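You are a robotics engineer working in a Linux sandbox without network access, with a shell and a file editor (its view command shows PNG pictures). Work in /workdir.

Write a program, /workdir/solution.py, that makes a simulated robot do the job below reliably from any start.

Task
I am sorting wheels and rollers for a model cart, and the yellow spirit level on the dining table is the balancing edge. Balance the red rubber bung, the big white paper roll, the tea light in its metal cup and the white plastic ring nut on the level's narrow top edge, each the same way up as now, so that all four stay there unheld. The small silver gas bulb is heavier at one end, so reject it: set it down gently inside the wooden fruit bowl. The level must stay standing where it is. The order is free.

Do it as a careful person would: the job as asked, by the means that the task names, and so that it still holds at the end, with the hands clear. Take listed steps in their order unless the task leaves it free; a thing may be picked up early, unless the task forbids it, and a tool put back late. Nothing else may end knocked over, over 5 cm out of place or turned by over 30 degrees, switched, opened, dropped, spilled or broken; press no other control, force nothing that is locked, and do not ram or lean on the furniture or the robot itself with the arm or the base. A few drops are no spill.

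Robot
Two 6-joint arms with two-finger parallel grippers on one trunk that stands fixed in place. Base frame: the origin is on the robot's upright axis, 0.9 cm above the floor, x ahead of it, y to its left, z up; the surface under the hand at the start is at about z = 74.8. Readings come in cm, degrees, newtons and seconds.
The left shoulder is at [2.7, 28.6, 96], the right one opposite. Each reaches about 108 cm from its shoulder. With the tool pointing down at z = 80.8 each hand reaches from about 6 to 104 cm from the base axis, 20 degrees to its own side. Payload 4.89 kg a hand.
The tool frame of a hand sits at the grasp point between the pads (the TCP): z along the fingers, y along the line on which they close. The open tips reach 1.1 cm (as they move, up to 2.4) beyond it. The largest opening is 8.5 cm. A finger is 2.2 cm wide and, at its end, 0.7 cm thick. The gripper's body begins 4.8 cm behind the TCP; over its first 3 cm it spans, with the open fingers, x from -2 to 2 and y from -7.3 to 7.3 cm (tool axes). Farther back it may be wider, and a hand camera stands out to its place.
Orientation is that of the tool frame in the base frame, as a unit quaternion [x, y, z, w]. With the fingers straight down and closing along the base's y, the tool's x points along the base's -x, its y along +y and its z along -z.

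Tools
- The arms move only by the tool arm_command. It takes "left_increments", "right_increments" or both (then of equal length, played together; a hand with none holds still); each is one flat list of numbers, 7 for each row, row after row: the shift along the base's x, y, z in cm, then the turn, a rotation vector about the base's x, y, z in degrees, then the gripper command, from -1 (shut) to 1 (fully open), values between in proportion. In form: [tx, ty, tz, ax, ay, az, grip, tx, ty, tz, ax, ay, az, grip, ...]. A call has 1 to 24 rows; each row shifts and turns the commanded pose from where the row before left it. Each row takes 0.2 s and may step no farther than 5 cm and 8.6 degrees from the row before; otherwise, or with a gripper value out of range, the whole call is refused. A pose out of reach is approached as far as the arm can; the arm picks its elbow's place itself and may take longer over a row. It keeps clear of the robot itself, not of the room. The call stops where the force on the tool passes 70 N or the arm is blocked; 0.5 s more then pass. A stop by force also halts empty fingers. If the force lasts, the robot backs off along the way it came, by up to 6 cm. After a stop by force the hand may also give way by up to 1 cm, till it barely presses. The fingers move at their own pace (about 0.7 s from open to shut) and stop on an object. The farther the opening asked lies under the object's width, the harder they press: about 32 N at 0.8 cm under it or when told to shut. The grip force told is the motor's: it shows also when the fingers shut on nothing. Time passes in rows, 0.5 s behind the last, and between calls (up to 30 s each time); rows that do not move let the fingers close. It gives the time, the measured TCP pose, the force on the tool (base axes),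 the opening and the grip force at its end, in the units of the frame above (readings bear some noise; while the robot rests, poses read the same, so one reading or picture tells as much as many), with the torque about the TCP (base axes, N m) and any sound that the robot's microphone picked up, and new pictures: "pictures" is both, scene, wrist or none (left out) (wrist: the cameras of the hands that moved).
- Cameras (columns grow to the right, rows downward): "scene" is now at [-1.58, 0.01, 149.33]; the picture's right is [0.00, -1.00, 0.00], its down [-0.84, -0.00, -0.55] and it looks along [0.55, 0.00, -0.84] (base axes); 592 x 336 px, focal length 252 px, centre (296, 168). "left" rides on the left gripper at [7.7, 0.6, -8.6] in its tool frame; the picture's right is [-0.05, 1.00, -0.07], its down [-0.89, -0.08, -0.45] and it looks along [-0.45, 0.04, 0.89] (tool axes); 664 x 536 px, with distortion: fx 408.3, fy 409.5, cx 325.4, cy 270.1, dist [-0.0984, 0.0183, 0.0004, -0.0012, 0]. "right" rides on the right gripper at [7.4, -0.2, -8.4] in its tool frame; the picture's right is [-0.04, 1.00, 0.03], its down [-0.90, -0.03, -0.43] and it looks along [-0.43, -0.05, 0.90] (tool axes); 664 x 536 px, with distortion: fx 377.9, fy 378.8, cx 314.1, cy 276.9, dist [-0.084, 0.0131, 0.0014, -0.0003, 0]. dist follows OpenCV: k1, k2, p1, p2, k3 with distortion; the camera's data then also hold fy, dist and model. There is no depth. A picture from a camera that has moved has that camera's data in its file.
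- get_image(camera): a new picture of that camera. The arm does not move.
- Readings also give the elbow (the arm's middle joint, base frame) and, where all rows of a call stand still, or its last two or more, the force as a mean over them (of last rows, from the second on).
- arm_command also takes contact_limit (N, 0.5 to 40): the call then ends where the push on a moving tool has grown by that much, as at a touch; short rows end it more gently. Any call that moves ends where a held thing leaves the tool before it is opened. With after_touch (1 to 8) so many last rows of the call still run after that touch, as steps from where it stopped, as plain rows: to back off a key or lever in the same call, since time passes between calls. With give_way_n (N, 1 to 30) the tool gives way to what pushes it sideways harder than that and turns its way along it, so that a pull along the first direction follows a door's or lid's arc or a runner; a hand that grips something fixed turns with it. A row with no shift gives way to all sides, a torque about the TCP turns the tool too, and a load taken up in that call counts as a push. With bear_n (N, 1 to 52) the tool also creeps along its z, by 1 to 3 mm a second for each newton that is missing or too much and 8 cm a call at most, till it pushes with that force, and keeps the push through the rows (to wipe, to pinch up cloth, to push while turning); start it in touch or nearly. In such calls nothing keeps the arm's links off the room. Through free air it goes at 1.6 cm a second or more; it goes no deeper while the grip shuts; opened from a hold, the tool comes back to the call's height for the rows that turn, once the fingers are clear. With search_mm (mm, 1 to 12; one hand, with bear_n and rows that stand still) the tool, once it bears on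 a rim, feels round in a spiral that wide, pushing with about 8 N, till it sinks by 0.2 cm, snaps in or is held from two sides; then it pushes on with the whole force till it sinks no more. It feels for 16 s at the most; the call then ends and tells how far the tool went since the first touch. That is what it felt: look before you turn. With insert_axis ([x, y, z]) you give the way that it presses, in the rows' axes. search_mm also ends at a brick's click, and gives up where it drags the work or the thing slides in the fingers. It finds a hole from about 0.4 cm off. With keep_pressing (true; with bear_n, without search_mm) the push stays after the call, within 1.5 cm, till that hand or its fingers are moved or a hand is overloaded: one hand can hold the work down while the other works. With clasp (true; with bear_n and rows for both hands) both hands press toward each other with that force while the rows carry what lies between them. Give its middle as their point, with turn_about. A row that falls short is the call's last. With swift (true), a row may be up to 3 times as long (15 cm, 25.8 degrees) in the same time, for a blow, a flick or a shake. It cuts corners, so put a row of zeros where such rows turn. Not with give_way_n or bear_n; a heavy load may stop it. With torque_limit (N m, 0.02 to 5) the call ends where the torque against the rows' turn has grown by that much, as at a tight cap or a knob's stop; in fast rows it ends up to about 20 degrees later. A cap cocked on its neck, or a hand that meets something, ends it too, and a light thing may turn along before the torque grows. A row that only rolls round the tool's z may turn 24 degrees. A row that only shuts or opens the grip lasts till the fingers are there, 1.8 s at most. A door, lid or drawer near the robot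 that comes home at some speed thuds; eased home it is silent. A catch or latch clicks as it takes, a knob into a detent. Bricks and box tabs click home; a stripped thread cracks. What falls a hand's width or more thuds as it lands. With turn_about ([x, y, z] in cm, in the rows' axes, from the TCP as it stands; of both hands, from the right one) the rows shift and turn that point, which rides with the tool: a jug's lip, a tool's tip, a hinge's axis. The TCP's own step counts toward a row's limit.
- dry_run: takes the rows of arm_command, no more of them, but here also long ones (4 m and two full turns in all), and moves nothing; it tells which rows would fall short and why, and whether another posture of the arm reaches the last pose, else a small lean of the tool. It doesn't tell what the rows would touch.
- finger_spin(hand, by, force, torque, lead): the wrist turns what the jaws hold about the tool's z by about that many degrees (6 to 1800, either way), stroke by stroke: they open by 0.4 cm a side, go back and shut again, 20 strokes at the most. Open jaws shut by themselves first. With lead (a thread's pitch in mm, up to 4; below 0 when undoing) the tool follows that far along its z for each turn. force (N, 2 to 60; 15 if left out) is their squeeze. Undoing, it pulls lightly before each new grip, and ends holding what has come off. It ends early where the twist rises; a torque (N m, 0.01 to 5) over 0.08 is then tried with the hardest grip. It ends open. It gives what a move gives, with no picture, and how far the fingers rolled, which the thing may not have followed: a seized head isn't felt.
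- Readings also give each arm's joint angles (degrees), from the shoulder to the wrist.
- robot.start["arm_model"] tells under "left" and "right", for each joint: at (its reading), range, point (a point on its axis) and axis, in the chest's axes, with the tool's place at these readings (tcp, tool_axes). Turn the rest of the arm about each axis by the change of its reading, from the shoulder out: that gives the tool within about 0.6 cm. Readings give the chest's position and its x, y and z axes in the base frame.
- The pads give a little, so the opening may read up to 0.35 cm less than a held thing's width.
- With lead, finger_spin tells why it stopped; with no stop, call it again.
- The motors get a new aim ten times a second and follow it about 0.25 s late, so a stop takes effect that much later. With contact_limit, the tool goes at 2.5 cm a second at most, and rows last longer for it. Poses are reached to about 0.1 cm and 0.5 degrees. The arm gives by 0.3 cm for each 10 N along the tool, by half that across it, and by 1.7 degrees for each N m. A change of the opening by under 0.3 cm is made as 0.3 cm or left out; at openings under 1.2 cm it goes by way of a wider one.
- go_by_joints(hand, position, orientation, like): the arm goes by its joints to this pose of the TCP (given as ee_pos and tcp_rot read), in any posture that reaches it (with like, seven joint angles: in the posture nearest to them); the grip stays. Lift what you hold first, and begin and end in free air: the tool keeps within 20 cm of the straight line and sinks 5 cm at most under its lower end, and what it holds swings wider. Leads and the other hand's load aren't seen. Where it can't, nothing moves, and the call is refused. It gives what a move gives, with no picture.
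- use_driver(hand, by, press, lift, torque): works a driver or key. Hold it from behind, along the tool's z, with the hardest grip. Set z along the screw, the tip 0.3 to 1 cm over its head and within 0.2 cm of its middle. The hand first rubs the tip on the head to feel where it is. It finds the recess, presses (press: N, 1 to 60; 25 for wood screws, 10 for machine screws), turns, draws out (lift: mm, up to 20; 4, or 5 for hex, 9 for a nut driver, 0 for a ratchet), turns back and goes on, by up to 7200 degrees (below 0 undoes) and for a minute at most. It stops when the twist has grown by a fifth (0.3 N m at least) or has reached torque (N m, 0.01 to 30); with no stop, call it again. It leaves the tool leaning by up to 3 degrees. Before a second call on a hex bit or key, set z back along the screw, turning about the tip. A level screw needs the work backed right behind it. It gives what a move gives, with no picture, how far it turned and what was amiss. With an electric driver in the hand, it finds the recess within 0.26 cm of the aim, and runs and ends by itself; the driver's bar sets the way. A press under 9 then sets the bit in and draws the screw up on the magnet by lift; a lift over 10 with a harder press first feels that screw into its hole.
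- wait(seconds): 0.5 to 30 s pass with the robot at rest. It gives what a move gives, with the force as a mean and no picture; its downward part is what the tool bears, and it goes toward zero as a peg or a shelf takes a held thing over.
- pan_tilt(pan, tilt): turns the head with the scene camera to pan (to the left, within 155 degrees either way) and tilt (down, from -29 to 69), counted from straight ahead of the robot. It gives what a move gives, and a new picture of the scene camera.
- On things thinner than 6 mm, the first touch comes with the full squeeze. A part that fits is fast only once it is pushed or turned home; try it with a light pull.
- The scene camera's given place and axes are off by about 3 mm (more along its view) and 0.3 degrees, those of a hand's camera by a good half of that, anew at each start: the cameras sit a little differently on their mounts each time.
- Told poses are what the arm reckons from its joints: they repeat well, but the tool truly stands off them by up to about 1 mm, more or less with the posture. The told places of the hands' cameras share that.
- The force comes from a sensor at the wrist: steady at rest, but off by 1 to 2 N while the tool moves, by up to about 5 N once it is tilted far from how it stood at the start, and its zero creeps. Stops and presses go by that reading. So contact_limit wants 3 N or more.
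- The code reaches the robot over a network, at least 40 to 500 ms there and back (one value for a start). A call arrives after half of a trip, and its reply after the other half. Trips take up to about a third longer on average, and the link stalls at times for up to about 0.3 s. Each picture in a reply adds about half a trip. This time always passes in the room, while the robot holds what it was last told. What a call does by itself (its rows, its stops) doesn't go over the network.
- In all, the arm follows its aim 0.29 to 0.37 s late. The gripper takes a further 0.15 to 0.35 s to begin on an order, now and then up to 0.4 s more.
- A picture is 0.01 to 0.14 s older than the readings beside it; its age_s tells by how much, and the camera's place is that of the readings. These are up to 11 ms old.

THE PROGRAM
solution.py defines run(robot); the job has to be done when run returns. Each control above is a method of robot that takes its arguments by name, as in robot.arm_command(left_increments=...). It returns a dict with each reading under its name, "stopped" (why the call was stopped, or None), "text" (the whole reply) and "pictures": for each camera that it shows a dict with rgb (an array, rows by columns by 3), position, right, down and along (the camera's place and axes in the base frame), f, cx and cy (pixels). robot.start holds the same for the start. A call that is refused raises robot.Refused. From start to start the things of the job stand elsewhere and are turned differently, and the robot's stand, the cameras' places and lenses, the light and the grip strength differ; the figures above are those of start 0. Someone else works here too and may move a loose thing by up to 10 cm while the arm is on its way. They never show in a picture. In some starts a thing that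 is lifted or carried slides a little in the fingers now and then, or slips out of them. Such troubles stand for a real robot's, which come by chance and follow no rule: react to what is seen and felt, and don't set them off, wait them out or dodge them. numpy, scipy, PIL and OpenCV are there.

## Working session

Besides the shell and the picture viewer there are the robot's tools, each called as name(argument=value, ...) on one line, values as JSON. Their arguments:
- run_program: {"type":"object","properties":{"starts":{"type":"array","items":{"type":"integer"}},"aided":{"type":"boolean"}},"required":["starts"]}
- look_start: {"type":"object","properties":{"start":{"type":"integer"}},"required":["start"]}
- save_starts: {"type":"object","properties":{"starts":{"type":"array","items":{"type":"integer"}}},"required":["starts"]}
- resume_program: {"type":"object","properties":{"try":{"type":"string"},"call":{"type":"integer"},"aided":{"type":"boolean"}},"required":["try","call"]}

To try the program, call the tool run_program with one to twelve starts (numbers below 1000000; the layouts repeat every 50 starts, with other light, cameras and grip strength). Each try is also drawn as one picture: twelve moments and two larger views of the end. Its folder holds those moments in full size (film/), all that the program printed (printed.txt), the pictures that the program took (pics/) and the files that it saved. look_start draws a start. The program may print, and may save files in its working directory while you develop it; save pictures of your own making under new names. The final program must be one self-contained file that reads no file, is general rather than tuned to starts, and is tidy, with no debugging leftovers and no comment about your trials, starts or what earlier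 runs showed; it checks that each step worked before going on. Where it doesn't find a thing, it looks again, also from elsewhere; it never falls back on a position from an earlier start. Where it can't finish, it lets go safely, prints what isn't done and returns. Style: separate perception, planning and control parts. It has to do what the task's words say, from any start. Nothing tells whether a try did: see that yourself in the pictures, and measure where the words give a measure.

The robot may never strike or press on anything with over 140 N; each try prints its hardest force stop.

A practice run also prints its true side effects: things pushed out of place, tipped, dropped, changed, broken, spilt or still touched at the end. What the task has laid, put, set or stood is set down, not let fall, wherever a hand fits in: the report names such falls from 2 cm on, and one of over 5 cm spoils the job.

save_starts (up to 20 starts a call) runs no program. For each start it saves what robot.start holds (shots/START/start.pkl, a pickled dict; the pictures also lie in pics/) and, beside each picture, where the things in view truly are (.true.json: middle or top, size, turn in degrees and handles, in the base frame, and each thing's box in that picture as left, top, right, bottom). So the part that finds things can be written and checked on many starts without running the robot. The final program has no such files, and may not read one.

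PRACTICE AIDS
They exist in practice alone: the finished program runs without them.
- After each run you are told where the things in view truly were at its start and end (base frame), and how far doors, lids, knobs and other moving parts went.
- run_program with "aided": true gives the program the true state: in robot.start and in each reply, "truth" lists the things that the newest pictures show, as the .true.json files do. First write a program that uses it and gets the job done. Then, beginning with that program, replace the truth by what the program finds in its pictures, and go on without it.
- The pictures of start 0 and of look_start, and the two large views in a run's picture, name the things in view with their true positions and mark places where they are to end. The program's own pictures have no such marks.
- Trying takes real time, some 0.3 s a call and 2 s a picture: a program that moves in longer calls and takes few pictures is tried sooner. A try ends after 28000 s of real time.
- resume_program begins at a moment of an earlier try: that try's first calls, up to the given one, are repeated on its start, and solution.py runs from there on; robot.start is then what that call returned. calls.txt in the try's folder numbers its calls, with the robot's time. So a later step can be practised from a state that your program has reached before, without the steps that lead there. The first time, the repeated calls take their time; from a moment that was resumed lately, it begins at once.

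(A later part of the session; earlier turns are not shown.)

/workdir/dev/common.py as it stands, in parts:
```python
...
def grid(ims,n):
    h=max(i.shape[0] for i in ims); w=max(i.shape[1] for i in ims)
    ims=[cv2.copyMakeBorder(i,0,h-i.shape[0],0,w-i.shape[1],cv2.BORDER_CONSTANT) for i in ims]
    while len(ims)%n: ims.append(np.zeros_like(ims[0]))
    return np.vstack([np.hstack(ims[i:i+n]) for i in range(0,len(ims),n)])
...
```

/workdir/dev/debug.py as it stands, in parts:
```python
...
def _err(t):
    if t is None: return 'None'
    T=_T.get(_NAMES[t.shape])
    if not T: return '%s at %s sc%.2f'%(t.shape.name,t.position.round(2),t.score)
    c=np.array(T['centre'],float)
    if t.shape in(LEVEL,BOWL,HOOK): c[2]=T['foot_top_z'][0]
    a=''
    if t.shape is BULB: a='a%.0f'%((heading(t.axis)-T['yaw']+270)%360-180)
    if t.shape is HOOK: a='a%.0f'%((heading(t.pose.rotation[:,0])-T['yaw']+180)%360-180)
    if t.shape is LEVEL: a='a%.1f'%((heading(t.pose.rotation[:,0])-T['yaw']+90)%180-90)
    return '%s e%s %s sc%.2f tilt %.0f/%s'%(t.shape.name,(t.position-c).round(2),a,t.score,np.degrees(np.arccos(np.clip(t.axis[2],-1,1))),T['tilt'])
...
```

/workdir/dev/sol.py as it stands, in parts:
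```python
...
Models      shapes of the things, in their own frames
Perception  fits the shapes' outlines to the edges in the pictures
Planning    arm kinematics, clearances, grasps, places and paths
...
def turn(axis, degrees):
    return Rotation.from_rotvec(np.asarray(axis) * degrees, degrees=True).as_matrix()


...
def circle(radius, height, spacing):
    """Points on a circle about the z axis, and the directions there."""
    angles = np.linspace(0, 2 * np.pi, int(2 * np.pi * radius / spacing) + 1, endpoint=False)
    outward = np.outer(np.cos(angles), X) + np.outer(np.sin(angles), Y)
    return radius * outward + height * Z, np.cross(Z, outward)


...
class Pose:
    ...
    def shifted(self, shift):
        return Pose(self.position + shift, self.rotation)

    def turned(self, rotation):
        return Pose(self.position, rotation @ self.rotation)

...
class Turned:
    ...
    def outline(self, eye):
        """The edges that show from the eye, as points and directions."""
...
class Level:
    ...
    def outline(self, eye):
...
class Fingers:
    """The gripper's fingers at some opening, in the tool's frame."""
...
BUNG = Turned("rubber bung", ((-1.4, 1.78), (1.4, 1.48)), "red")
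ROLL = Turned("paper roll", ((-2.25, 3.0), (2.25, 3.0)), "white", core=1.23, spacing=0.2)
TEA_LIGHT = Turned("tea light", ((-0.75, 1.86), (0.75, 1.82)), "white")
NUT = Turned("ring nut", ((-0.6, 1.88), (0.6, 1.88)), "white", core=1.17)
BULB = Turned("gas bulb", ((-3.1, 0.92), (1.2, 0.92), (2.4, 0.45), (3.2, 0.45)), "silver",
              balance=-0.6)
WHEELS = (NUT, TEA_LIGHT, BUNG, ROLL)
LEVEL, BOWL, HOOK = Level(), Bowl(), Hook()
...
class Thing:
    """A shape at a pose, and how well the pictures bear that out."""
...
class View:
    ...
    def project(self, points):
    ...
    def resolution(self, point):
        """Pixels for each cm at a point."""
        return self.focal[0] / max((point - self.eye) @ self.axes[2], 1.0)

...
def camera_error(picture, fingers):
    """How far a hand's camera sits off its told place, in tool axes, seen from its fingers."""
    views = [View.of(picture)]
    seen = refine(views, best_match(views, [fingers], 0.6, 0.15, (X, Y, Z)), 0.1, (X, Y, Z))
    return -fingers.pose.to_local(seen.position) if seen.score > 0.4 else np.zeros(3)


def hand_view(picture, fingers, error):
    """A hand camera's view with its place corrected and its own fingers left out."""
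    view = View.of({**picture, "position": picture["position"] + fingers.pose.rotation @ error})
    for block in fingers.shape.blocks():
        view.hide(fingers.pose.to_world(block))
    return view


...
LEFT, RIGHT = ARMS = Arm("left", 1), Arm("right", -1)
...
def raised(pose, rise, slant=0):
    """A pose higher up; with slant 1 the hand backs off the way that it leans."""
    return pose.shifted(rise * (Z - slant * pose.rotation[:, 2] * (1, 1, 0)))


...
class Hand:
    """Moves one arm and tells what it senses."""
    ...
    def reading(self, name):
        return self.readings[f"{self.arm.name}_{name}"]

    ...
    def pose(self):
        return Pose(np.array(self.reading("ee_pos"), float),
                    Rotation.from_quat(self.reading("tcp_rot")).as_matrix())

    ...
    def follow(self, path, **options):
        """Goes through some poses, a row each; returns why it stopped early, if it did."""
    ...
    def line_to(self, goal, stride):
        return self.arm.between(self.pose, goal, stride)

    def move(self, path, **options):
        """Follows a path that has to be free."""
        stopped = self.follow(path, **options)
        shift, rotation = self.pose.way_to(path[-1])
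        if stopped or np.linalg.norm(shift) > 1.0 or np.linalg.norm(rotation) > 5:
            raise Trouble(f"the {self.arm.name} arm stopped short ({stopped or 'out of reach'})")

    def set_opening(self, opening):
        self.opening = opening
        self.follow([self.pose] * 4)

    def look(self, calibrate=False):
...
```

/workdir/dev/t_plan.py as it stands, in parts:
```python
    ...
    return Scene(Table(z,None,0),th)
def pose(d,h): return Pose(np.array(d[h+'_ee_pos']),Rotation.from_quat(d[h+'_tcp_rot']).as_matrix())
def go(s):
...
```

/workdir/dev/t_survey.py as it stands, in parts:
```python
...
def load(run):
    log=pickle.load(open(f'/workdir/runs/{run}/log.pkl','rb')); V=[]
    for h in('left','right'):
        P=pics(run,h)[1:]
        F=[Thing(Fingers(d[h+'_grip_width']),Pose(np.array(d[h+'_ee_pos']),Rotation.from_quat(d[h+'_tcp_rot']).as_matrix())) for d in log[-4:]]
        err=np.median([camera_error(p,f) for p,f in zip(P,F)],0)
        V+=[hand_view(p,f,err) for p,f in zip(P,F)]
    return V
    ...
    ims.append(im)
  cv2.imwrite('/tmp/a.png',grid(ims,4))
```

run_program(starts=[0,1], aided=true)

```text
start 0: the program crashed; ended at 44 s after 23 calls; force stops 0; side effects: none; picture: runs/005_start0/film.png
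truly, at the start (base frame, cm): rubber bung middle [47.0, 12.3, 76.2], turned 60.0 degrees; spirit level middle [75.6, -17.9, 77.4], turned -95.0 degrees; new tag roll middle [58.2, -7.9, 77.0], turned -50.0 degrees; tea light middle [70.8, -4.8, 75.5], turned 79.0 degrees; tap back nut middle [55.7, -59.4, 75.4], turned 172.0 degrees; gas bulb middle [67.7, 9.3, 75.7], turned -175.0 degrees; fruit bowl top [77.8, 35.5, 76.0], turned -78.0 degrees; fruit bowl middle [77.8, 35.5, 93.1], turned -78.0 degrees; comb middle [94.2, -3.2, 75.1], turned 14.0 degrees
truly, at the end (base frame, cm): rubber bung middle [47.0, 12.3, 76.2], turned 60.0 degrees; spirit level middle [75.6, -17.9, 77.4], turned -95.0 degrees; new tag roll middle [58.2, -7.9, 77.0], turned -50.0 degrees; tea light middle [70.8, -4.8, 75.5], turned 79.0 degrees; tap back nut middle [55.7, -59.4, 75.4], turned 172.0 degrees; gas bulb middle [67.7, 9.3, 75.7], turned -175.0 degrees; fruit bowl top [77.8, 35.5, 76.0], turned -78.0 degrees; fruit bowl middle [77.8, 35.5, 93.1], turned -78.0 degrees
  [22] find_table: 74.70 vs [74.8, 80.0] (0.8s)
  [22] find_level: spirit level e[-0.02 -0.03 -0.1 ] a0.5 sc0.78 tilt 0/0 (0.5s)
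  [22] find_bowl: fruit bowl e[-0.05  0.   -0.1 ]  sc0.70 tilt 0/0 (0.3s)
Traceback (most recent call last):
  File "solution.py", line 1201, in run
    try: _run(_Proxy(robot))
         ~~~~^^^^^^^^^^^^^^^
  File "solution.py", line 1147, in run
    Job(robot).work()
    ~~~~~~~~~~~~~~~^^
  File "solution.py", line 1129, in work
    self.survey()
    ~~~~~~~~~~~^^
  File "solution.py", line 1068, in survey
    hand.move(hand.line_to(Pose(spot, tool_rotation(0, 15)), FREE_STRIDE))
    ~~~~~~~~~^^^^^^^^^^^^^^^^^^^^^^^^^^^^^^^^^^^^^^^^^^^^^^^^^^^^^^^^^^^^^
  File "solution.py", line 1019, in move
    raise Trouble(f"the {self.arm.name} arm stopped short ({stopped or 'out of reach'})")
<run_path>.Trouble: the left arm stopped short (out of reach)

start 1: the program ran to its end; ended at 217 s after 100 calls; force stops 0; side effects: tea light tipped; tea light broken; gas bulb was dropped, not set down; gas bulb was let fall 9 cm into its place; picture: runs/005_start1/film.png
truly, at the start (base frame, cm): rubber bung middle [40.6, 13.1, 77.0], turned -6.0 degrees; spirit level middle [73.2, -27.5, 78.2], turned 87.0 degrees; new tag roll middle [62.1, -7.2, 77.9], turned -10.0 degrees; tea light middle [46.8, -12.1, 76.4], turned -40.0 degrees; tap back nut middle [54.3, -33.3, 76.2], turned 85.0 degrees; gas bulb middle [61.1, 8.6, 76.5], turned 115.0 degrees; fruit bowl top [72.8, 32.3, 76.8], turned -40.0 degrees; fruit bowl middle [72.8, 32.3, 94.0], turned -40.0 degrees; lip balm middle [92.8, -47.1, 77.1], turned -100.0 degrees; comb middle [92.2, 7.4, 75.9], turned -73.0 degrees
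truly, at the end (base frame, cm): rubber bung middle [73.2, -21.1, 82.2], turned -9.0 degrees; spirit level middle [73.2, -27.5, 78.2], turned 87.0 degrees; new tag roll middle [72.7, -33.6, 83.1], turned -14.0 degrees; tea light middle [71.4, -9.2, 77.5], turned -96.0 degrees; tap back nut middle [55.3, -38.9, 76.2], turned 88.0 degrees; gas bulb middle [65.3, 30.7, 77.7], turned -102.0 degrees; fruit bowl top [72.8, 32.3, 76.8], turned -40.0 degrees
   5.2] (0.2s)
  [51] track: ring nut e[0.   0.04 0.1 ]  sc0.72 tilt 0/0 (0.0s)
  [53] track: None (0.0s)
TROUBLE ring nut it is not where it was
  [55] plan_transfer: tea light right cost 0.6 lean -0 at [18.1  0.   5.2] (0.2s)
  [57] track: tea light e[0.08 0.2  0.05]  sc0.50 tilt 0/0 (0.0s)
  [59] track: tea light e[-0.14  0.14  0.05]  sc0.43 tilt 0/0 (0.0s)
  [63] track_load: moved [-0.57  0.05  0.57] tea light e[ 0.42  0.04 -0.45]  sc0.40 tilt 0/0 w3.12 (0.1s)
  [65] track_load: moved [-0.73  0.17  1.85] tea light e[ 1.14  0.14 -2.31]  sc0.52 tilt 30/0 w3.12 (0.0s)
  [65] track_level: spirit level e[-0.1   0.29  0.1 ] a0.4 sc0.38 tilt 0/0 (0.0s)
  [67] track_load: moved [-0.47 -0.    0.75] tea light e[-0.09  0.16 -3.51]  sc0.57 tilt 0/30 w3.12 (0.0s)
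  [67] track_level: spirit level e[0.04 0.29 0.1 ] a-0.0 sc0.50 tilt 0/0 (0.0s)
touch None [-0.36 -0.03 -0.84] [0.7, 0.6, -0.3]
  [71] track: None (0.0s)
  [71] plan_transfer: rubber bung right cost 1.0 lean -0 at [6.3 0.  5.2] (0.2s)
  [73] track: rubber bung e[-0.04  0.08  0.1 ]  sc0.58 tilt 0/0 (0.0s)
  [75] track: rubber bung e[-0.08  0.    0.1 ]  sc0.51 tilt 0/0 (0.0s)
  [79] track_load: moved [-0.2   0.15  0.33] rubber bung e[ 0.19  0.13 -0.24]  sc0.46 tilt 1/0 w3.09 (0.1s)
  [81] track_load: moved [-0.1   0.03  0.12] rubber bung e[ 0.27  0.15 -0.42]  sc0.44 tilt 0/0 w3.09 (0.0s)
  [81] track_level: spirit level e[-0.01  0.29  0.1 ] a-0.0 sc0.41 tilt 0/0 (0.0s)
touch stopped in row 21 (right hand): the force on the tool changed by as much as was asked; the commanded pose now lies on the row's line, as far along as the tool got [-0.02  0.   -0.44] [-0.1, -0.5, 0.2]
  [85] track: rubber bung e[0.02 0.06 0.1 ]  sc0.59 tilt 0/0 (0.0s)
  [85] plan_transfer: paper roll right cost 0.6 lean -0 at [-6.3  0.   5.2] (0.3s)
  [87] track: paper roll e[0.   0.12 0.05]  sc0.53 tilt 0/0 (0.0s)
  [89] track: paper roll e[0.   0.04 0.05]  sc0.42 tilt 0/0 (0.0s)
  [93] track_load: moved [-0.1  -0.08  0.2 ] paper roll e[ 0.07  0.05 -0.13]  sc0.56 tilt 1/0 w5.91 (0.1s)
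  [95] track_load: moved [ 0.03 -0.    0.03] paper roll e[ 0.11  0.08 -0.15]  sc0.63 tilt 0/1 w5.91 (0.1s)
  [95] track_level: spirit level e[0.03 0.29 0.1 ] a-0.5 sc0.38 tilt 0/0 (0.0s)
touch stopped in row 19 (right hand): the force on the tool changed by as much as was asked; the commanded pose now lies on the row's line, as far along as the tool got [ 0.04 -0.03 -0.21] [0.3, -0.9, 0.4]
  [99] track: paper roll e[0.01 0.1  0.05]  sc0.47 tilt 0/0 (0.0s)
```

```bash
cd /workdir/dev; cat > showlog.py <<'E'
import pickle,sys,numpy as np
L=pickle.load(open(f'/workdir/runs/{sys.argv[1]}/log.pkl','rb')); a,b=int(sys.argv[2]),int(sys.argv[3]); name=sys.argv[4] if len(sys.argv)>4 else None
for i,d in enumerate(L):
    if a<=i<=b:
        h='left' if 'left_increments' in d['kw'] else 'right'; r=np.array(d['kw'].get(h+'_increments',[0]*7)).reshape(-1,7)
        T=[(t['centre'],t['yaw'],t['tilt']) for t in d.get('truth') or [] if name and name in t['name'] and 'centre' in t]
        if 'time_s' in d: print(i,'%.1f'%d['time_s'],h[0],'/'.join(x for x in d['stack'][-3:-1]),len(r),'g%.2f'%((r[-1,6]+1)*4.25),d[h+'_ee_pos'],'w',d[h+'_grip_width'],d[h+'_gripper_force'],'F',d[h+'_force'],T or '',(d['stopped'] or '')[:110])
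E
head -20 ../runs/005_start1/printed.txt; python showlog.py 005_start1 25 71 | head -0;  python showlog.py 005_start1 26 47 bulb;python showlog.py 005_start1 48 55 nut; python showlog.py 005_start1 56 71 tea
```

```text
  [22] find_table: 75.70 vs [75.6, 80.8] (0.6s)
  [22] find_level: spirit level e[0.01 0.29 0.1 ] a-0.1 sc0.72 tilt 0/0 (0.5s)
  [22] find_bowl: fruit bowl e[-0.12  0.09  0.1 ]  sc0.64 tilt 0/0 (0.3s)
  [26] find_hook: banana hook e[-0.12  0.09  0.1 ] a-0 sc0.33 tilt 0/0 (0.1s)
  [26] find_small_things: 
      rubber bung e[0.  0.  0.1]  sc0.00 tilt 0/0
      paper roll e[0.   0.   0.05]  sc0.00 tilt 0/0
      tea light e[0.   0.   0.05]  sc0.00 tilt 0/0
      ring nut e[0.  0.  0.1]  sc0.00 tilt 0/0
      gas bulb e[0.   0.   0.12] a0 sc0.00 tilt 90/0 (0.0s)
  [26] plan_transfer: gas bulb left cost 5.3 lean 10 at [-3.5 -2.   1.2] (2.4s)
  [29] track: gas bulb e[0.64 0.   0.12] a-1 sc0.51 tilt 90/0 (0.1s)
  [31] track: gas bulb e[ 0.52 -0.02  0.12] a0 sc0.43 tilt 90/0 (0.1s)
  [35] track_load: moved [-1.   -0.05  1.5 ] gas bulb e[-0.26 -0.05 -1.48] a0 sc0.39 tilt 106/4 w1.71 (0.1s)
  [37] track_load: moved [-0.27  0.03  0.25] gas bulb e[ 0.01 -0.02 -1.93] a-1 sc0.37 tilt 97/16 w1.71 (0.1s)
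  [39] track_load: moved [0.15 0.   2.12] gas bulb e[ 1.38  0.56 -3.62] a-2 sc0.30 tilt 108/23 w1.71 (0.1s)
  [41] track_load: moved [-1.48 -0.35  1.85] gas bulb e[ 2.62  1.37 -5.32] a-3 sc0.37 tilt 83/40 w1.71 (0.1s)
touch stopped in row 4 (left hand): the force on the tool changed by as much as was asked; the commanded pose now lies on the row's line, as far along as the tool got [-2.16 -0.76  3.47] [-0.2, 0.5, 0.9]
  [47] track: None (0.1s)
  [47] plan_transfer: ring nut right cost 0.4 lean -0 at [-6.3  0.   5.2] (0.2s)
26 52.4 l survey/look 1 g8.50 [69.7, 39.39, 123.01] w 8.52 0.0 F [0.5, -0.8, -0.5] [([61.1, 8.6, 76.5], 115.0, 0)] 
27 61.2 l travel/move 24 g4.24 [60.23, 8.11, 116.33] w 4.2 0.2 F [0.0, 0.4, 0.1] [([61.1, 8.6, 76.5], 115.0, 0)] 
28 63.5 l travel/move 8 g4.24 [60.31, 8.22, 89.5] w 4.2 0.1 F [0.3, -0.2, 0.0] [([61.1, 8.6, 76.5], 115.0, 0)] 
29 64.4 l reach_around/look 1 g4.24 [60.3, 8.21, 89.48] w 4.2 0.0 F [0.3, 0.0, 0.5] [([61.1, 8.6, 76.5], 115.0, 0)] 
30 66.4 l reach_around/move 6 g4.24 [60.89, 8.19, 81.36] w 4.2 0.0 F [-0.1, 0.2, 1.0] [([61.1, 8.6, 76.5], 115.0, 0)] 
31 67.3 l reach_around/look 1 g4.24 [60.89, 8.19, 81.38] w 4.2 0.1 F [0.1, 0.3, 1.2] [([61.1, 8.6, 76.5], 115.0, 0)] 
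32 70.2 l reach_around/move 10 g4.24 [60.75, 8.18, 78.58] w 4.2 0.1 F [0.0, -0.2, 0.6] [([61.1, 8.6, 76.5], 115.0, 0)] 
33 72.3 l take/set_opening 4 g0.64 [60.75, 8.18, 78.59] w 1.71 33.4 F [0.0, -0.5, 0.8] [([61.2, 8.4, 76.5], 115.0, 4)] 
34 74.2 l take/move 6 g0.64 [60.76, 8.21, 84.17] w 1.71 34.0 F [0.0, 0.3, -0.6] [([61.2, 8.4, 82.1], 115.0, 4)] 
35 75.1 l check_load/look 1 g0.64 [60.75, 8.21, 84.14] w 1.71 33.7 F [0.2, 0.1, -0.8] [([61.2, 8.4, 82.0], 115.0, 4)] 
36 79.3 l travel/move 17 g0.64 [63.41, 28.19, 92.86] w 1.71 32.9 F [-0.1, -0.1, 0.3] [([64.4, 28.5, 91.0], 111.0, 16)] 
37 80.2 l check_load/look 1 g0.64 [63.42, 28.2, 92.84] w 1.71 33.7 F [-0.3, -0.1, 0.3] [([64.4, 28.6, 91.0], 111.0, 16)] 
38 81.8 l set_down/move 4 g0.64 [61.99, 27.73, 93.14] w 1.71 33.7 F [0.2, 0.4, 0.4] [([63.2, 28.1, 91.4], 112.0, 23)] 
39 82.7 l check_load/look 1 g0.64 [61.99, 27.73, 93.12] w 1.71 33.4 F [-0.2, 0.4, 0.5] [([63.2, 28.1, 91.4], 112.0, 23)] 
40 86.0 l set_down/move 12 g0.64 [56.83, 25.79, 93.66] w 1.71 33.6 F [0.1, 0.3, 1.5] [([58.5, 26.4, 92.4], 113.0, 40)] 
41 86.9 l check_load/look 1 g0.64 [56.84, 25.8, 93.66] w 1.71 33.7 F [0.1, 0.3, 1.3] [([58.5, 26.4, 92.4], 113.0, 40)] 
42 89.1 l set_down/move 7 g0.64 [58.33, 26.07, 96.61] w 1.71 34.3 F [-0.1, 0.5, 0.4] [([59.8, 26.6, 95.1], 112.0, 33)] 
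43 94.6 l work/set_down 24 g0.64 [63.39, 27.77, 88.99] w 1.71 33.7 F [-0.7, 0.5, 0.9] [([64.9, 28.3, 87.5], 112.0, 33)] 
44 95.9 l work/set_down 24 g0.64 [63.6, 27.98, 88.42] w 1.71 34.0 F [-0.2, 0.5, 0.9] [([65.1, 28.5, 87.0], 112.0, 33)] stopped in row 4 (left hand): the force on the tool changed by as much as was asked; the commanded pose now li
45 97.8 l set_down/set_opening 4 g3.24 [63.59, 27.97, 88.43] w 3.21 0.2 F [-0.5, 0.4, 1.4] [([65.3, 30.7, 77.7], -102.0, 162)] 
46 101.5 l set_down/move 15 g3.24 [56.18, 25.26, 100.1] w 3.21 0.1 F [-0.2, 0.9, 0.7] [([65.3, 30.7, 77.7], -102.0, 162)] 
47 102.4 l set_down/look 1 g3.24 [56.19, 25.25, 100.09] w 3.21 0.0 F [0.2, 0.6, 0.7] [([65.3, 30.7, 77.7], -102.0, 162)] 
48 108.2 l travel/move 24 g3.24 [38.17, 42.74, 119.6] w 3.21 0.1 F [0.7, -0.2, -0.6] [([54.3, -33.3, 76.2], 85.0, 0)] 
49 109.5 l travel/move 3 g3.24 [35.99, 44.98, 121.97] w 3.21 0.1 F [0.3, -0.4, 0.1] [([54.3, -33.3, 76.2], 85.0, 0)] 
50 112.6 r travel/move 12 g6.16 [54.23, -33.24, 89.18] w 6.24 0.1 F [0.2, -0.6, -0.1] [([54.3, -33.3, 76.2], 85.0, 0)] 
51 113.5 r reach_around/look 1 g6.16 [54.25, -33.28, 89.21] w 6.24 0.1 F [0.1, -0.6, -0.2] [([54.3, -33.3, 76.2], 85.0, 0)] 
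52 115.5 r reach_around/move 6 g6.16 [54.34, -33.29, 80.56] w 6.24 0.1 F [-0.2, -0.2, 0.2] [([55.3, -38.9, 76.2], 88.0, 0)] 
53 116.4 r reach_around/look 1 g6.16 [54.32, -33.29, 80.57] w 6.24 0.0 F [0.1, -0.2, 0.4] [([55.3, -38.9, 76.2], 88.0, 0)] 
54 117.4 r work/look 1 g6.16 [54.32, -33.29, 80.57] w 6.24 0.0 F [0.0, -0.2, 0.4] [([55.3, -38.9, 76.2], 88.0, 0)] 
55 119.0 r work/set_opening 4 g6.16 [54.32, -33.29, 80.57] w 6.24 0.1 F [-0.1, -0.4, 0.1] [([55.3, -38.9, 76.2], 88.0, 0)] 
56 121.2 r travel/move 7 g6.12 [46.88, -12.09, 89.29] w 6.24 0.1 F [0.1, -0.6, -0.9] [([46.8, -12.1, 76.4], -40.0, 0)] 
57 122.1 r reach_around/look 1 g6.12 [46.87, -12.08, 89.29] w 6.24 0.1 F [0.2, -1.0, -0.9] [([46.8, -12.1, 76.4], -40.0, 0)] 
58 124.1 r reach_around/move 6 g6.12 [46.81, -11.94, 80.76] w 6.24 0.0 F [-0.1, -0.8, 0.2] [([46.8, -12.1, 76.4], -40.0, 0)] 
59 125.0 r reach_around/look 1 g6.12 [46.82, -11.94, 80.78] w 6.24 0.0 F [0.0, -0.7, 0.3] [([46.8, -12.1, 76.4], -40.0, 0)] 
60 127.6 r reach_around/move 9 g6.12 [46.65, -11.93, 78.28] w 6.24 0.0 F [0.3, -0.9, 0.0] [([46.8, -12.1, 76.4], -40.0, 0)] 
61 130.5 r take/set_opening 4 g2.52 [46.66, -11.87, 78.31] w 3.12 20.2 F [-0.2, -0.8, 2.7] [([46.8, -11.9, 76.4], -40.0, 0)] 
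62 132.4 r take/move 6 g2.52 [46.65, -11.92, 83.8] w 3.12 20.3 F [0.0, -0.4, -0.8] [([46.8, -12.0, 81.8], -40.0, 0)] 
63 133.3 r check_load/look 1 g2.52 [46.65, -11.92, 83.79] w 3.12 19.9 F [0.2, -0.4, -0.9] [([46.8, -12.0, 81.8], -40.0, 0)] 
64 137.5 r travel/move 17 g2.52 [73.64, -9.14, 86.57] w 3.12 19.3 F [-0.4, -0.6, -1.0] [([73.8, -9.2, 84.6], -42.0, 0)] 
65 138.4 r check_load/look 1 g2.52 [73.64, -9.13, 86.58] w 3.12 20.0 F [-0.9, -0.8, -0.8] [([73.8, -9.2, 84.6], -42.0, 0)] 
66 140.7 r set_down/move 7 g2.52 [76.2, -9.3, 88.55] w 3.12 20.0 F [1.0, 0.9, -1.1] [([75.3, -9.3, 86.8], -46.0, 30)] 
67 141.6 r check_load/look 1 g2.52 [76.19, -9.31, 88.54] w 3.12 20.0 F [1.1, 0.7, -0.3] [([75.3, -9.3, 86.8], -46.0, 30)] 
68 146.4 r work/set_down 20 g2.52 [74.78, -9.35, 86.06] w 3.12 20.2 F [0.7, 0.6, -0.3] [([74.0, -9.3, 84.3], -46.0, 30)] 
69 148.3 r set_down/set_opening 4 g5.12 [74.79, -9.35, 86.06] w 5.13 0.0 F [0.9, 0.4, -0.1] [([71.4, -9.2, 77.5], -96.0, 92)] 
70 149.8 r set_down/move 4 g5.12 [76.54, -9.51, 89.57] w 5.13 0.1 F [1.0, 0.5, -0.9] [([71.4, -9.2, 77.5], -96.0, 92)] 
71 150.7 r set_down/look 1 g5.12 [76.53, -9.49, 89.57] w 5.13 0.1 F [0.9, 0.4, -1.1] [([71.4, -9.2, 77.5], -96.0, 92)] 
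```

View /workdir/runs/005_start1/film.png

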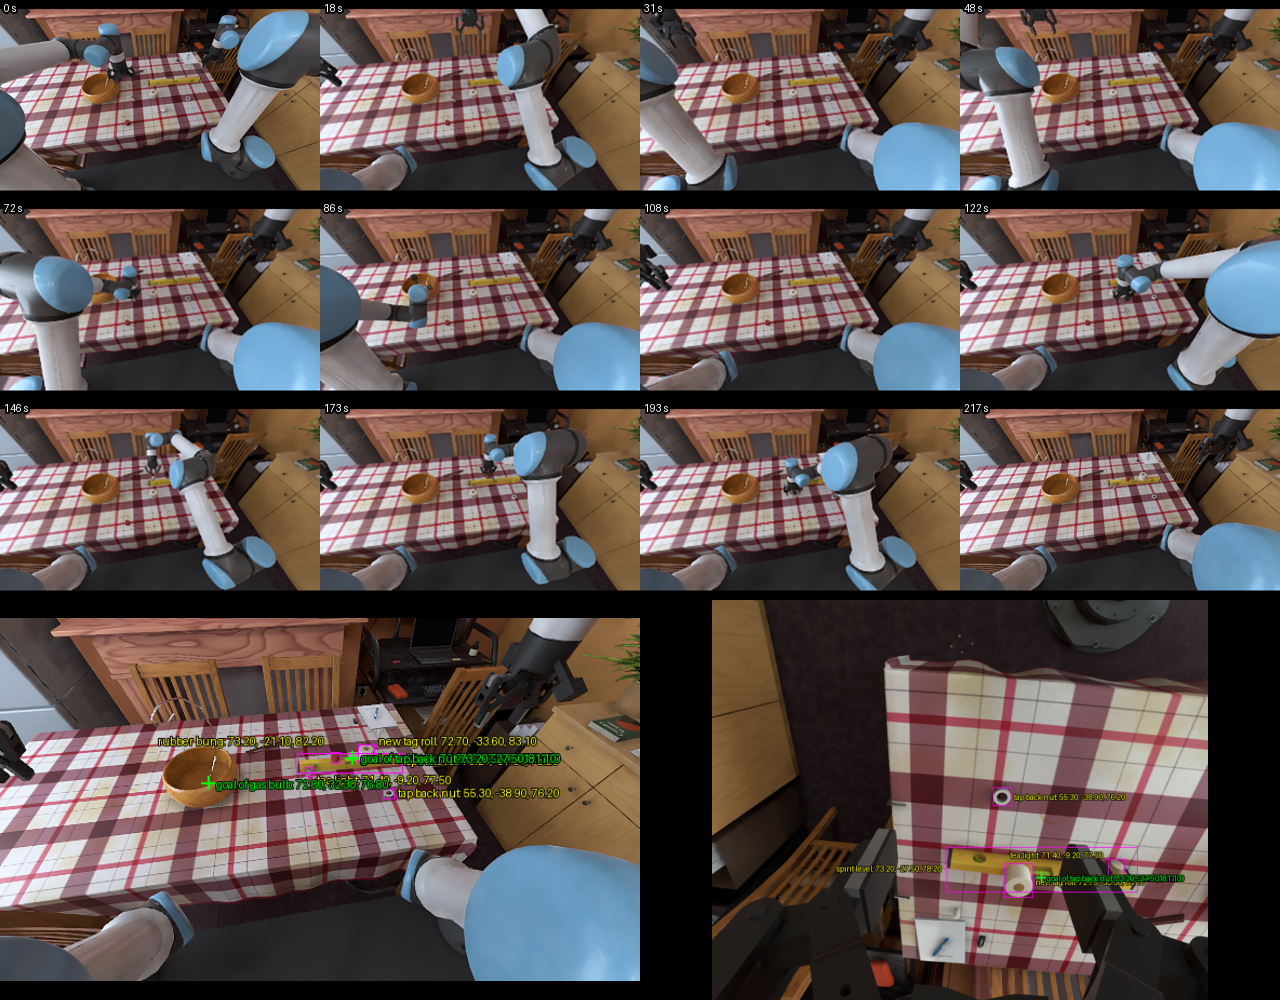

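```bash
cd /workdir/dev; cat > rl.py <<'E'
"""run logs"""
from common import *
from sol import *
import sys,time
SH={s.name:s for s in (*WHEELS,BULB,LEVEL,BOWL,HOOK)}
NAMES={BUNG:'rubber bung',ROLL:'new tag roll',TEA_LIGHT:'tea light',NUT:'tap back nut',BULB:'gas bulb',LEVEL:'spirit level',BOWL:'fruit bowl',HOOK:'fruit bowl'}
def unpack(x):
    if isinstance(x,tuple) and x[0]=='thing': return Thing(SH[x[1]],Pose(x[2],x[3]),x[4],x[5])
    if isinstance(x,tuple) and x[0]=='pose': return Pose(x[1],x[2])
    return x
class Run:
    def __init__(s,name):
        s.name=name; s.L=pickle.load(open(f'/workdir/runs/{name}/log.pkl','rb')); s.files={}; s.hand={}; s.T=[]; T={}
        for h in('left','right'):
            F=sorted(glob.glob(f'/workdir/runs/{name}/pics/*_{h}.png')); I=[i for i,d in enumerate(s.L) if h in d['pictures']]
            assert len(F)==len(I),(name,h,len(F),len(I))
            for i,f in zip(I,F):
                if i: s.files[i]=f; s.hand[i]=h
        for d in s.L:
            T={**T,**{t['name']:t for t in d.get('truth') or [] if 'centre' in t}}; s.T.append(T)
        s.files=dict(sorted(s.files.items())); s._err={}
    def picture(s,i): return {**s.L[i]['pictures'][s.hand[i]],'rgb':cv2.imread(s.files[i])[:,:,::-1].copy()}
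    def tool(s,i,h=None): h=h or s.hand[i]; d=s.L[i]; return Pose(np.array(d[h+'_ee_pos']),Rotation.from_quat(d[h+'_tcp_rot']).as_matrix())
    def width(s,i): return min(s.L[i][s.hand[i]+'_grip_width'],8.5)
    def fingers(s,i): return Thing(Fingers(s.width(i)),s.tool(i))
    def error(s,h):
        f=f'/workdir/dev/cache/{s.name}_{h}.npy'
        if h not in s._err:
            if not os.path.exists(f): np.save(f,np.median([camera_error(s.picture(i),s.fingers(i)) for i in [i for i in s.files if s.hand[i]==h][:4]],0))
            s._err[h]=np.load(f)
        return s._err[h]
    def view(s,i): return hand_view(s.picture(i),s.fingers(i),s.error(s.hand[i]))
    def calls(s,fn):
        return [(i,[unpack(x) for x in a],unpack(r)) for i,d in enumerate(s.L) for n,a,r in d.get('perc',[]) if n==fn]
    def true(s,i,sh):
        t=s.T[i][NAMES[sh]]; c=np.array(t['centre'],float)
        if sh in(LEVEL,BOWL,HOOK): c[2]=t['foot_top_z'][0]
        return Thing(sh,Pose(c,turn(Z,t['yaw']-90)@turn(Y,90) if sh is BULB else turn(Z,t['yaw'])))
def runs(*pats): return [os.path.basename(os.path.dirname(f)) for p in pats for f in sorted(glob.glob(f'/workdir/runs/{p}/log.pkl'))]
def draw(view,things=(),cols=((0,255,0),(255,0,0),(0,255,255)),mask=True):
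    im=np.clip(view.colour[:,:,::-1]*200,0,255).astype(np.uint8).copy()
    if mask: im[cv2.Canny((view.free*255).astype(np.uint8),50,100)>0]=(255,255,0)
    for t,c in zip(things,cols):
        if t is None: continue
        for p in view.project(t.outline(view.eye)[0]): cv2.circle(im,(int(round(p[0])),int(round(p[1]))),1,c,-1)
    return im
def crop(view,im,point,r,size=220,text=''):
    p=view.project(np.array([point]))[0]; k=size/(2*r*view.resolution(point))
    o=cv2.warpAffine(im,np.float32([[k,0,size/2-k*p[0]],[0,k,size/2-k*p[1]]]),(size,size),flags=cv2.INTER_CUBIC)
    cv2.putText(o,text,(2,12),0,.42,(0,0,0),3); cv2.putText(o,text,(2,12),0,.42,(0,255,255),1); return o
E
mkdir -p cache; python - <<'E'
from rl import *
R=Run('005_start1'); ims=[]
for i,a,r in R.calls('track_load'):
    if i in(35,37,63,65,79,93):
        v=R.view(i); ims.append(draw(v,[R.true(i,r.shape),replace(r,pose=a[1]@r.pose)])[136:,100:560])
cv2.imwrite('/tmp/a.png',grid(ims,3)); print(R.L[61]['text']); print(R.L[69]['text'][:600])
E
```

```text
time_s: 130.5
left_ee_pos: [36.0, 44.99, 121.96]
left_tcp_rot: [0.001, 1.0, -0.001, 0.0]
left_force: [0.8, 0.2, -0.4]
left_mean force: [0.51, 0.0, -0.3]
left_moment: [-0.02, 0.11, 0.0]
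left_grip_width: 3.21
left_gripper_force: 0.0
left_joint angles: [-32.2, -28.2, 0.0, 99.3, 71.0, 89.9, -32.3]
left_elbow: [-10.61, 30.7, 133.5]
right_ee_pos: [46.66, -11.87, 78.31]
right_tcp_rot: [0.001, 1.0, 0.0, -0.001]
right_force: [-0.2, -0.8, 2.7]
right_mean force: [-0.19, -0.84, 1.77]
right_moment: [0.07, 0.04, 0.0]
right_grip_width: 3.12
right_gripper_force: 20.2
right_joint angles: [21.2, 23.4, 0.0, 122.5, 145.8, 90.0, 21.3]
right_elbow: [21.5, -35.31, 134.99]
right joints allow a turn about the tool's z of: [150.0, -190.0]
chest position: [0.0, -0.0, 96.0]
chest axes: [[1.0, 0.0, 0.0001], [0.0, 1.0, 0.0], [-0.0001, 0.0, 1.0]]
head pan, tilt: [-9.7, 51.4]
time_s: 148.3
left_ee_pos: [36.0, 44.99, 121.96]
left_tcp_rot: [0.001, 1.0, -0.001, 0.0]
left_force: [0.2, -0.1, 0.2]
left_mean force: [0.17, -0.18, -0.01]
left_moment: [0.03, 0.04, -0.01]
left_grip_width: 3.21
left_gripper_force: 0.1
left_joint angles: [-32.2, -28.2, 0.0, 99.3, 71.0, 89.9, -32.3]
left_elbow: [-10.61, 30.7, 133.5]
right_ee_pos: [74.79, -9.35, 86.06]
right_tcp_rot: [0.027, 0.966, 0.009, -0.255]
right_force: [0.9, 0.4, -0.1]
right_mean force: [0.86, 0.54, -0.33]
right_moment: [-0.03, 0.15, 0.03]
right_grip_width: 5.13
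right_gripper_force: 0.0
right_joint angles: [12.7, 63.1, 0.0
```

View /tmp/a.png

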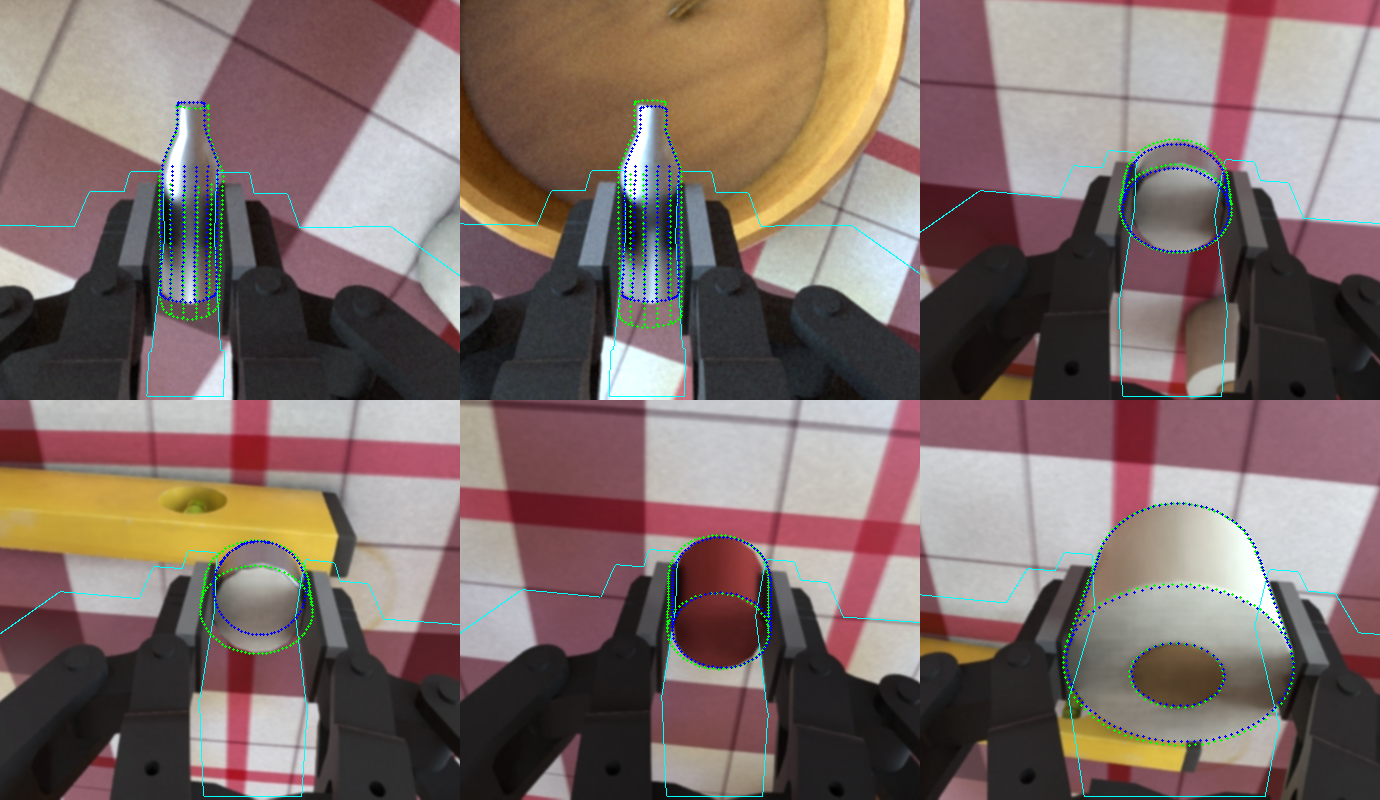

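```bash
cd /workdir/dev; sed -n 58,64p ../runs/005_start1/calls.txt | cut -c1-150; python - <<'E'
from rl import *
R=Run('005_start1')
for i in(59,63,71): print(R.T[i]['tea light'])
E
cat sol.py > ../solution.py; cat >> ../solution.py <<'E'

def run(robot):
    h=Hand(robot,RIGHT); h.camera_errors=[np.zeros(3)]; h.opening=6.1
    for w in (3.95,3.85,3.75,3.65,3.55):
        h.set_opening(4.6); h.set_opening(w); a=(h.width,h.reading('gripper_force')); h.look()
        print(w,a,h.width,h.reading('gripper_force'),[t for t in h.readings['truth'] if 'tea' in t['name']][0]['size'])
    h.move(h.line_to(raised(h.pose,1.5),.5)); h.look(); print(h.width,h.reading('gripper_force'),[t for t in h.readings['truth'] if 'tea' in t['name']])
    h.move(h.line_to(raised(h.pose,-1.45),.5)); h.set_opening(6); h.move(h.line_to(raised(h.pose,3),1)); h.look()
E
```

```text
58 124.1 s arm_command
59 125.0 s arm_command
60 127.6 s arm_command
61 130.5 s arm_command
62 132.4 s arm_command
63 133.3 s arm_command
64 137.5 s arm_command
{'name': 'tea light', 'centre': [46.8, -12.1, 76.4], 'size': [3.8, 3.8, 1.5], 'yaw': -40.0, 'tilt': 0, 'foot_top_z': [75.6, 77.1]}
{'name': 'tea light', 'centre': [46.8, -12.0, 81.8], 'size': [3.8, 3.8, 1.5], 'yaw': -40.0, 'tilt': 0, 'foot_top_z': [81.1, 82.6]}
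{'name': 'tea light', 'centre': [71.4, -9.2, 77.5], 'size': [3.8, 3.8, 1.5], 'yaw': -96.0, 'tilt': 92, 'foot_top_z': [74.8, 80.2]}
```

resume_program(try="005_start1", call=60, aided=true)

```text
start 1: the program ran to its end; ended at 161 s after 21 calls; force stops 0; side effects: tea light broken; gas bulb was dropped, not set down; gas bulb was let fall 9 cm into its place; picture: runs/006_start1/film.png
truly, at the start (base frame, cm): rubber bung middle [40.6, 13.1, 77.0], turned -6.0 degrees; spirit level middle [73.2, -27.5, 78.2], turned 87.0 degrees; new tag roll middle [62.1, -7.2, 77.9], turned -10.0 degrees; tea light middle [46.8, -12.1, 76.4], turned -40.0 degrees; tap back nut middle [54.3, -33.3, 76.2], turned 85.0 degrees; gas bulb middle [61.1, 8.6, 76.5], turned 115.0 degrees; fruit bowl top [72.8, 32.3, 76.8], turned -40.0 degrees; fruit bowl middle [72.8, 32.3, 94.0], turned -40.0 degrees; lip balm middle [92.8, -47.1, 77.1], turned -100.0 degrees; comb middle [92.2, 7.4, 75.9], turned -73.0 degrees
truly, at the end (base frame, cm): rubber bung middle [40.6, 13.1, 77.0], turned -6.0 degrees; spirit level middle [73.2, -27.5, 78.2], turned 87.0 degrees; new tag roll middle [62.1, -7.2, 77.9], turned -10.0 degrees; tea light middle [46.8, -11.9, 76.4], turned -40.0 degrees; tap back nut middle [55.3, -38.9, 76.2], turned 88.0 degrees; gas bulb middle [65.3, 30.7, 77.7], turned -102.0 degrees; fruit bowl top [72.8, 32.3, 76.8], turned -40.0 degrees
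3.95 (3.93, 0.0) 3.93 0.1 [3.8, 3.8, 1.5]
3.85 (3.84, 0.0) 3.84 0.1 [3.8, 3.8, 1.5]
3.75 (3.75, 0.1) 3.75 1.1 [3.8, 3.8, 1.5]
3.65 (3.72, 1.6) 3.72 1.7 [3.8, 3.8, 1.5]
3.55 (3.75, 0.0) 3.48 0.1 [3.8, 3.8, 1.5]
3.48 0.1 [{'name': 'tea light', 'centre': [46.8, -11.9, 76.4], 'size': [3.8, 3.8, 1.5], 'yaw': -40.0, 'tilt': 0, 'foot_top_z': [75.6, 77.1]}]
```

```bash
cd /workdir/dev; ls ../runs/006_start1/pics | grep png | tr '\n' ' '; cat ../runs/006_start1/calls.txt | tail -22 | tr '\n' ';'; python - <<'E'
from common import *
F=sorted(glob.glob('/workdir/runs/006_start1/pics/*_right.png'))[-7:]+[sorted(glob.glob('/workdir/runs/005_start1/pics/*_right.png'))[10]]
cv2.imwrite('/tmp/a.png',grid([cv2.resize(cv2.imread(f)[230:420,265:445],None,fx=2,fy=2,interpolation=cv2.INTER_CUBIC) for f in F],4))
E
```

```text
083_right.png 086_right.png 090_right.png 094_right.png 097_right.png 100_right.png 104_right.png 60 127.6 s arm_command;61 129.5 s arm_command;62 131.4 s arm_command;63 132.3 s arm_command;64 134.3 s arm_command;65 136.0 s arm_command;66 136.9 s arm_command;67 138.7 s arm_command;68 140.4 s arm_command;69 141.3 s arm_command;70 143.2 s arm_command;71 145.1 s arm_command;72 146.0 s arm_command;73 148.0 s arm_command;74 150.6 s arm_command;75 152.1 s arm_command;76 153.7 s arm_command;77 154.6 s arm_command;78 156.0 s arm_command;79 158.1 s arm_command;80 159.6 s arm_command;81 160.5 s arm_command;
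```

View /tmp/a.png

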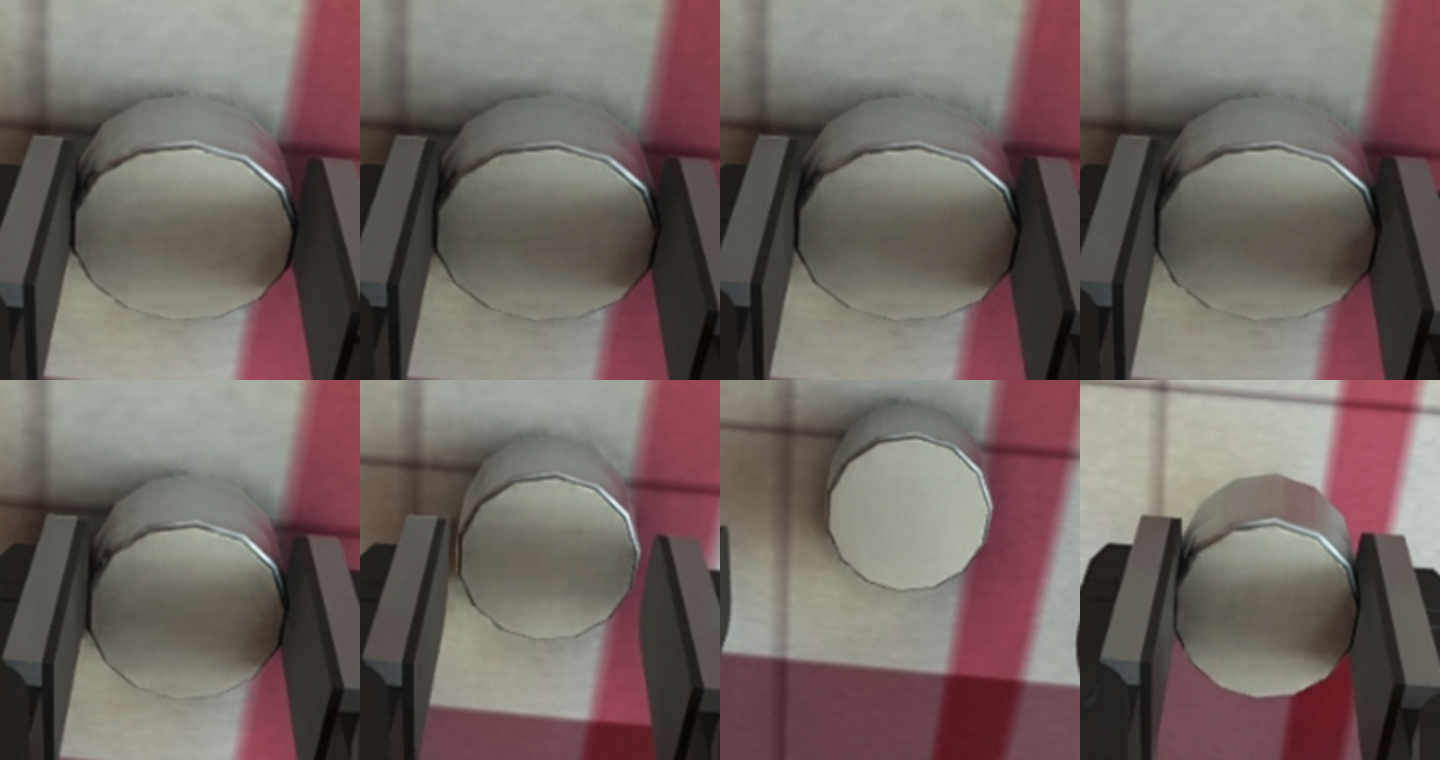

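```bash
cd /workdir/dev; python showlog.py 005_start1 76 79;  python showlog.py 005_start1 90 93; cat sol.py > ../solution.py; cat >> ../solution.py <<'E'

def run(robot):
    h=Hand(robot,RIGHT); h.camera_errors=[np.zeros(3)]; h.opening=6.1
    def st(): return (h.width,h.reading('gripper_force'))
    for w in (4.2,4.1,4.0,3.9,3.86,3.82,3.80,3.78,3.76,3.74,3.72,3.70,3.68,3.66):
        h.set_opening(4.6); b=st(); t=h.readings['time_s']; h.set_opening(w); a=[st()]; t=h.readings['time_s']-t
        for k in range(3): h.follow([h.pose]); a.append(st())
        print(w,b,round(t,1),a)
    h.move(h.line_to(raised(h.pose,1.5),.5)); h.look(); print(st(),[t for t in h.readings['truth'] if 'tea' in t['name']])
    p=h.pose
    for k in range(2):
        h.move(h.line_to(p.shifted(Y*8).turned(turn(Z,60)),2)); print(st()); h.move(h.line_to(p,2)); print(st())
    h.readings=robot.wait(seconds=20); h.look(); print(st(),[t for t in h.readings['truth'] if 'tea' in t['name']])
    print(h.follow(h.line_to(raised(h.pose,-1.7),.1),contact_limit=3),st(),h.pose.position,h.reading('force')); h.set_opening(6); h.move(h.line_to(raised(h.pose,3),1)); h.look()
E
```

```text
76 161.3 r reach_around/move 13 g5.96 [40.57, 13.17, 78.38] w 6.0 0.0 F [-0.4, -0.7, 0.2]  
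77 164.0 r take/set_opening 4 g2.36 [40.58, 13.17, 78.41] w 3.09 20.5 F [-0.3, -1.2, -0.2]  
78 165.8 r take/move 6 g2.36 [40.55, 13.15, 83.91] w 3.09 20.5 F [-0.3, -1.0, -1.3]  
79 166.7 r check_load/look 1 g2.36 [40.55, 13.15, 83.89] w 3.09 20.7 F [-0.4, -0.6, -1.6]  
90 193.0 r reach_around/move 19 g8.40 [62.04, -7.25, 78.57] w 8.43 0.0 F [-0.5, -0.9, 0.2]  
91 195.1 r take/set_opening 4 g4.80 [62.04, -7.25, 78.6] w 5.91 34.0 F [-0.2, -1.0, 0.7]  
92 197.0 r take/move 6 g4.80 [62.01, -7.27, 84.13] w 5.91 33.3 F [-0.4, -0.6, -1.7]  
93 197.9 r check_load/look 1 g4.80 [62.01, -7.27, 84.12] w 5.91 33.4 F [-0.4, -0.7, -1.8]  
```

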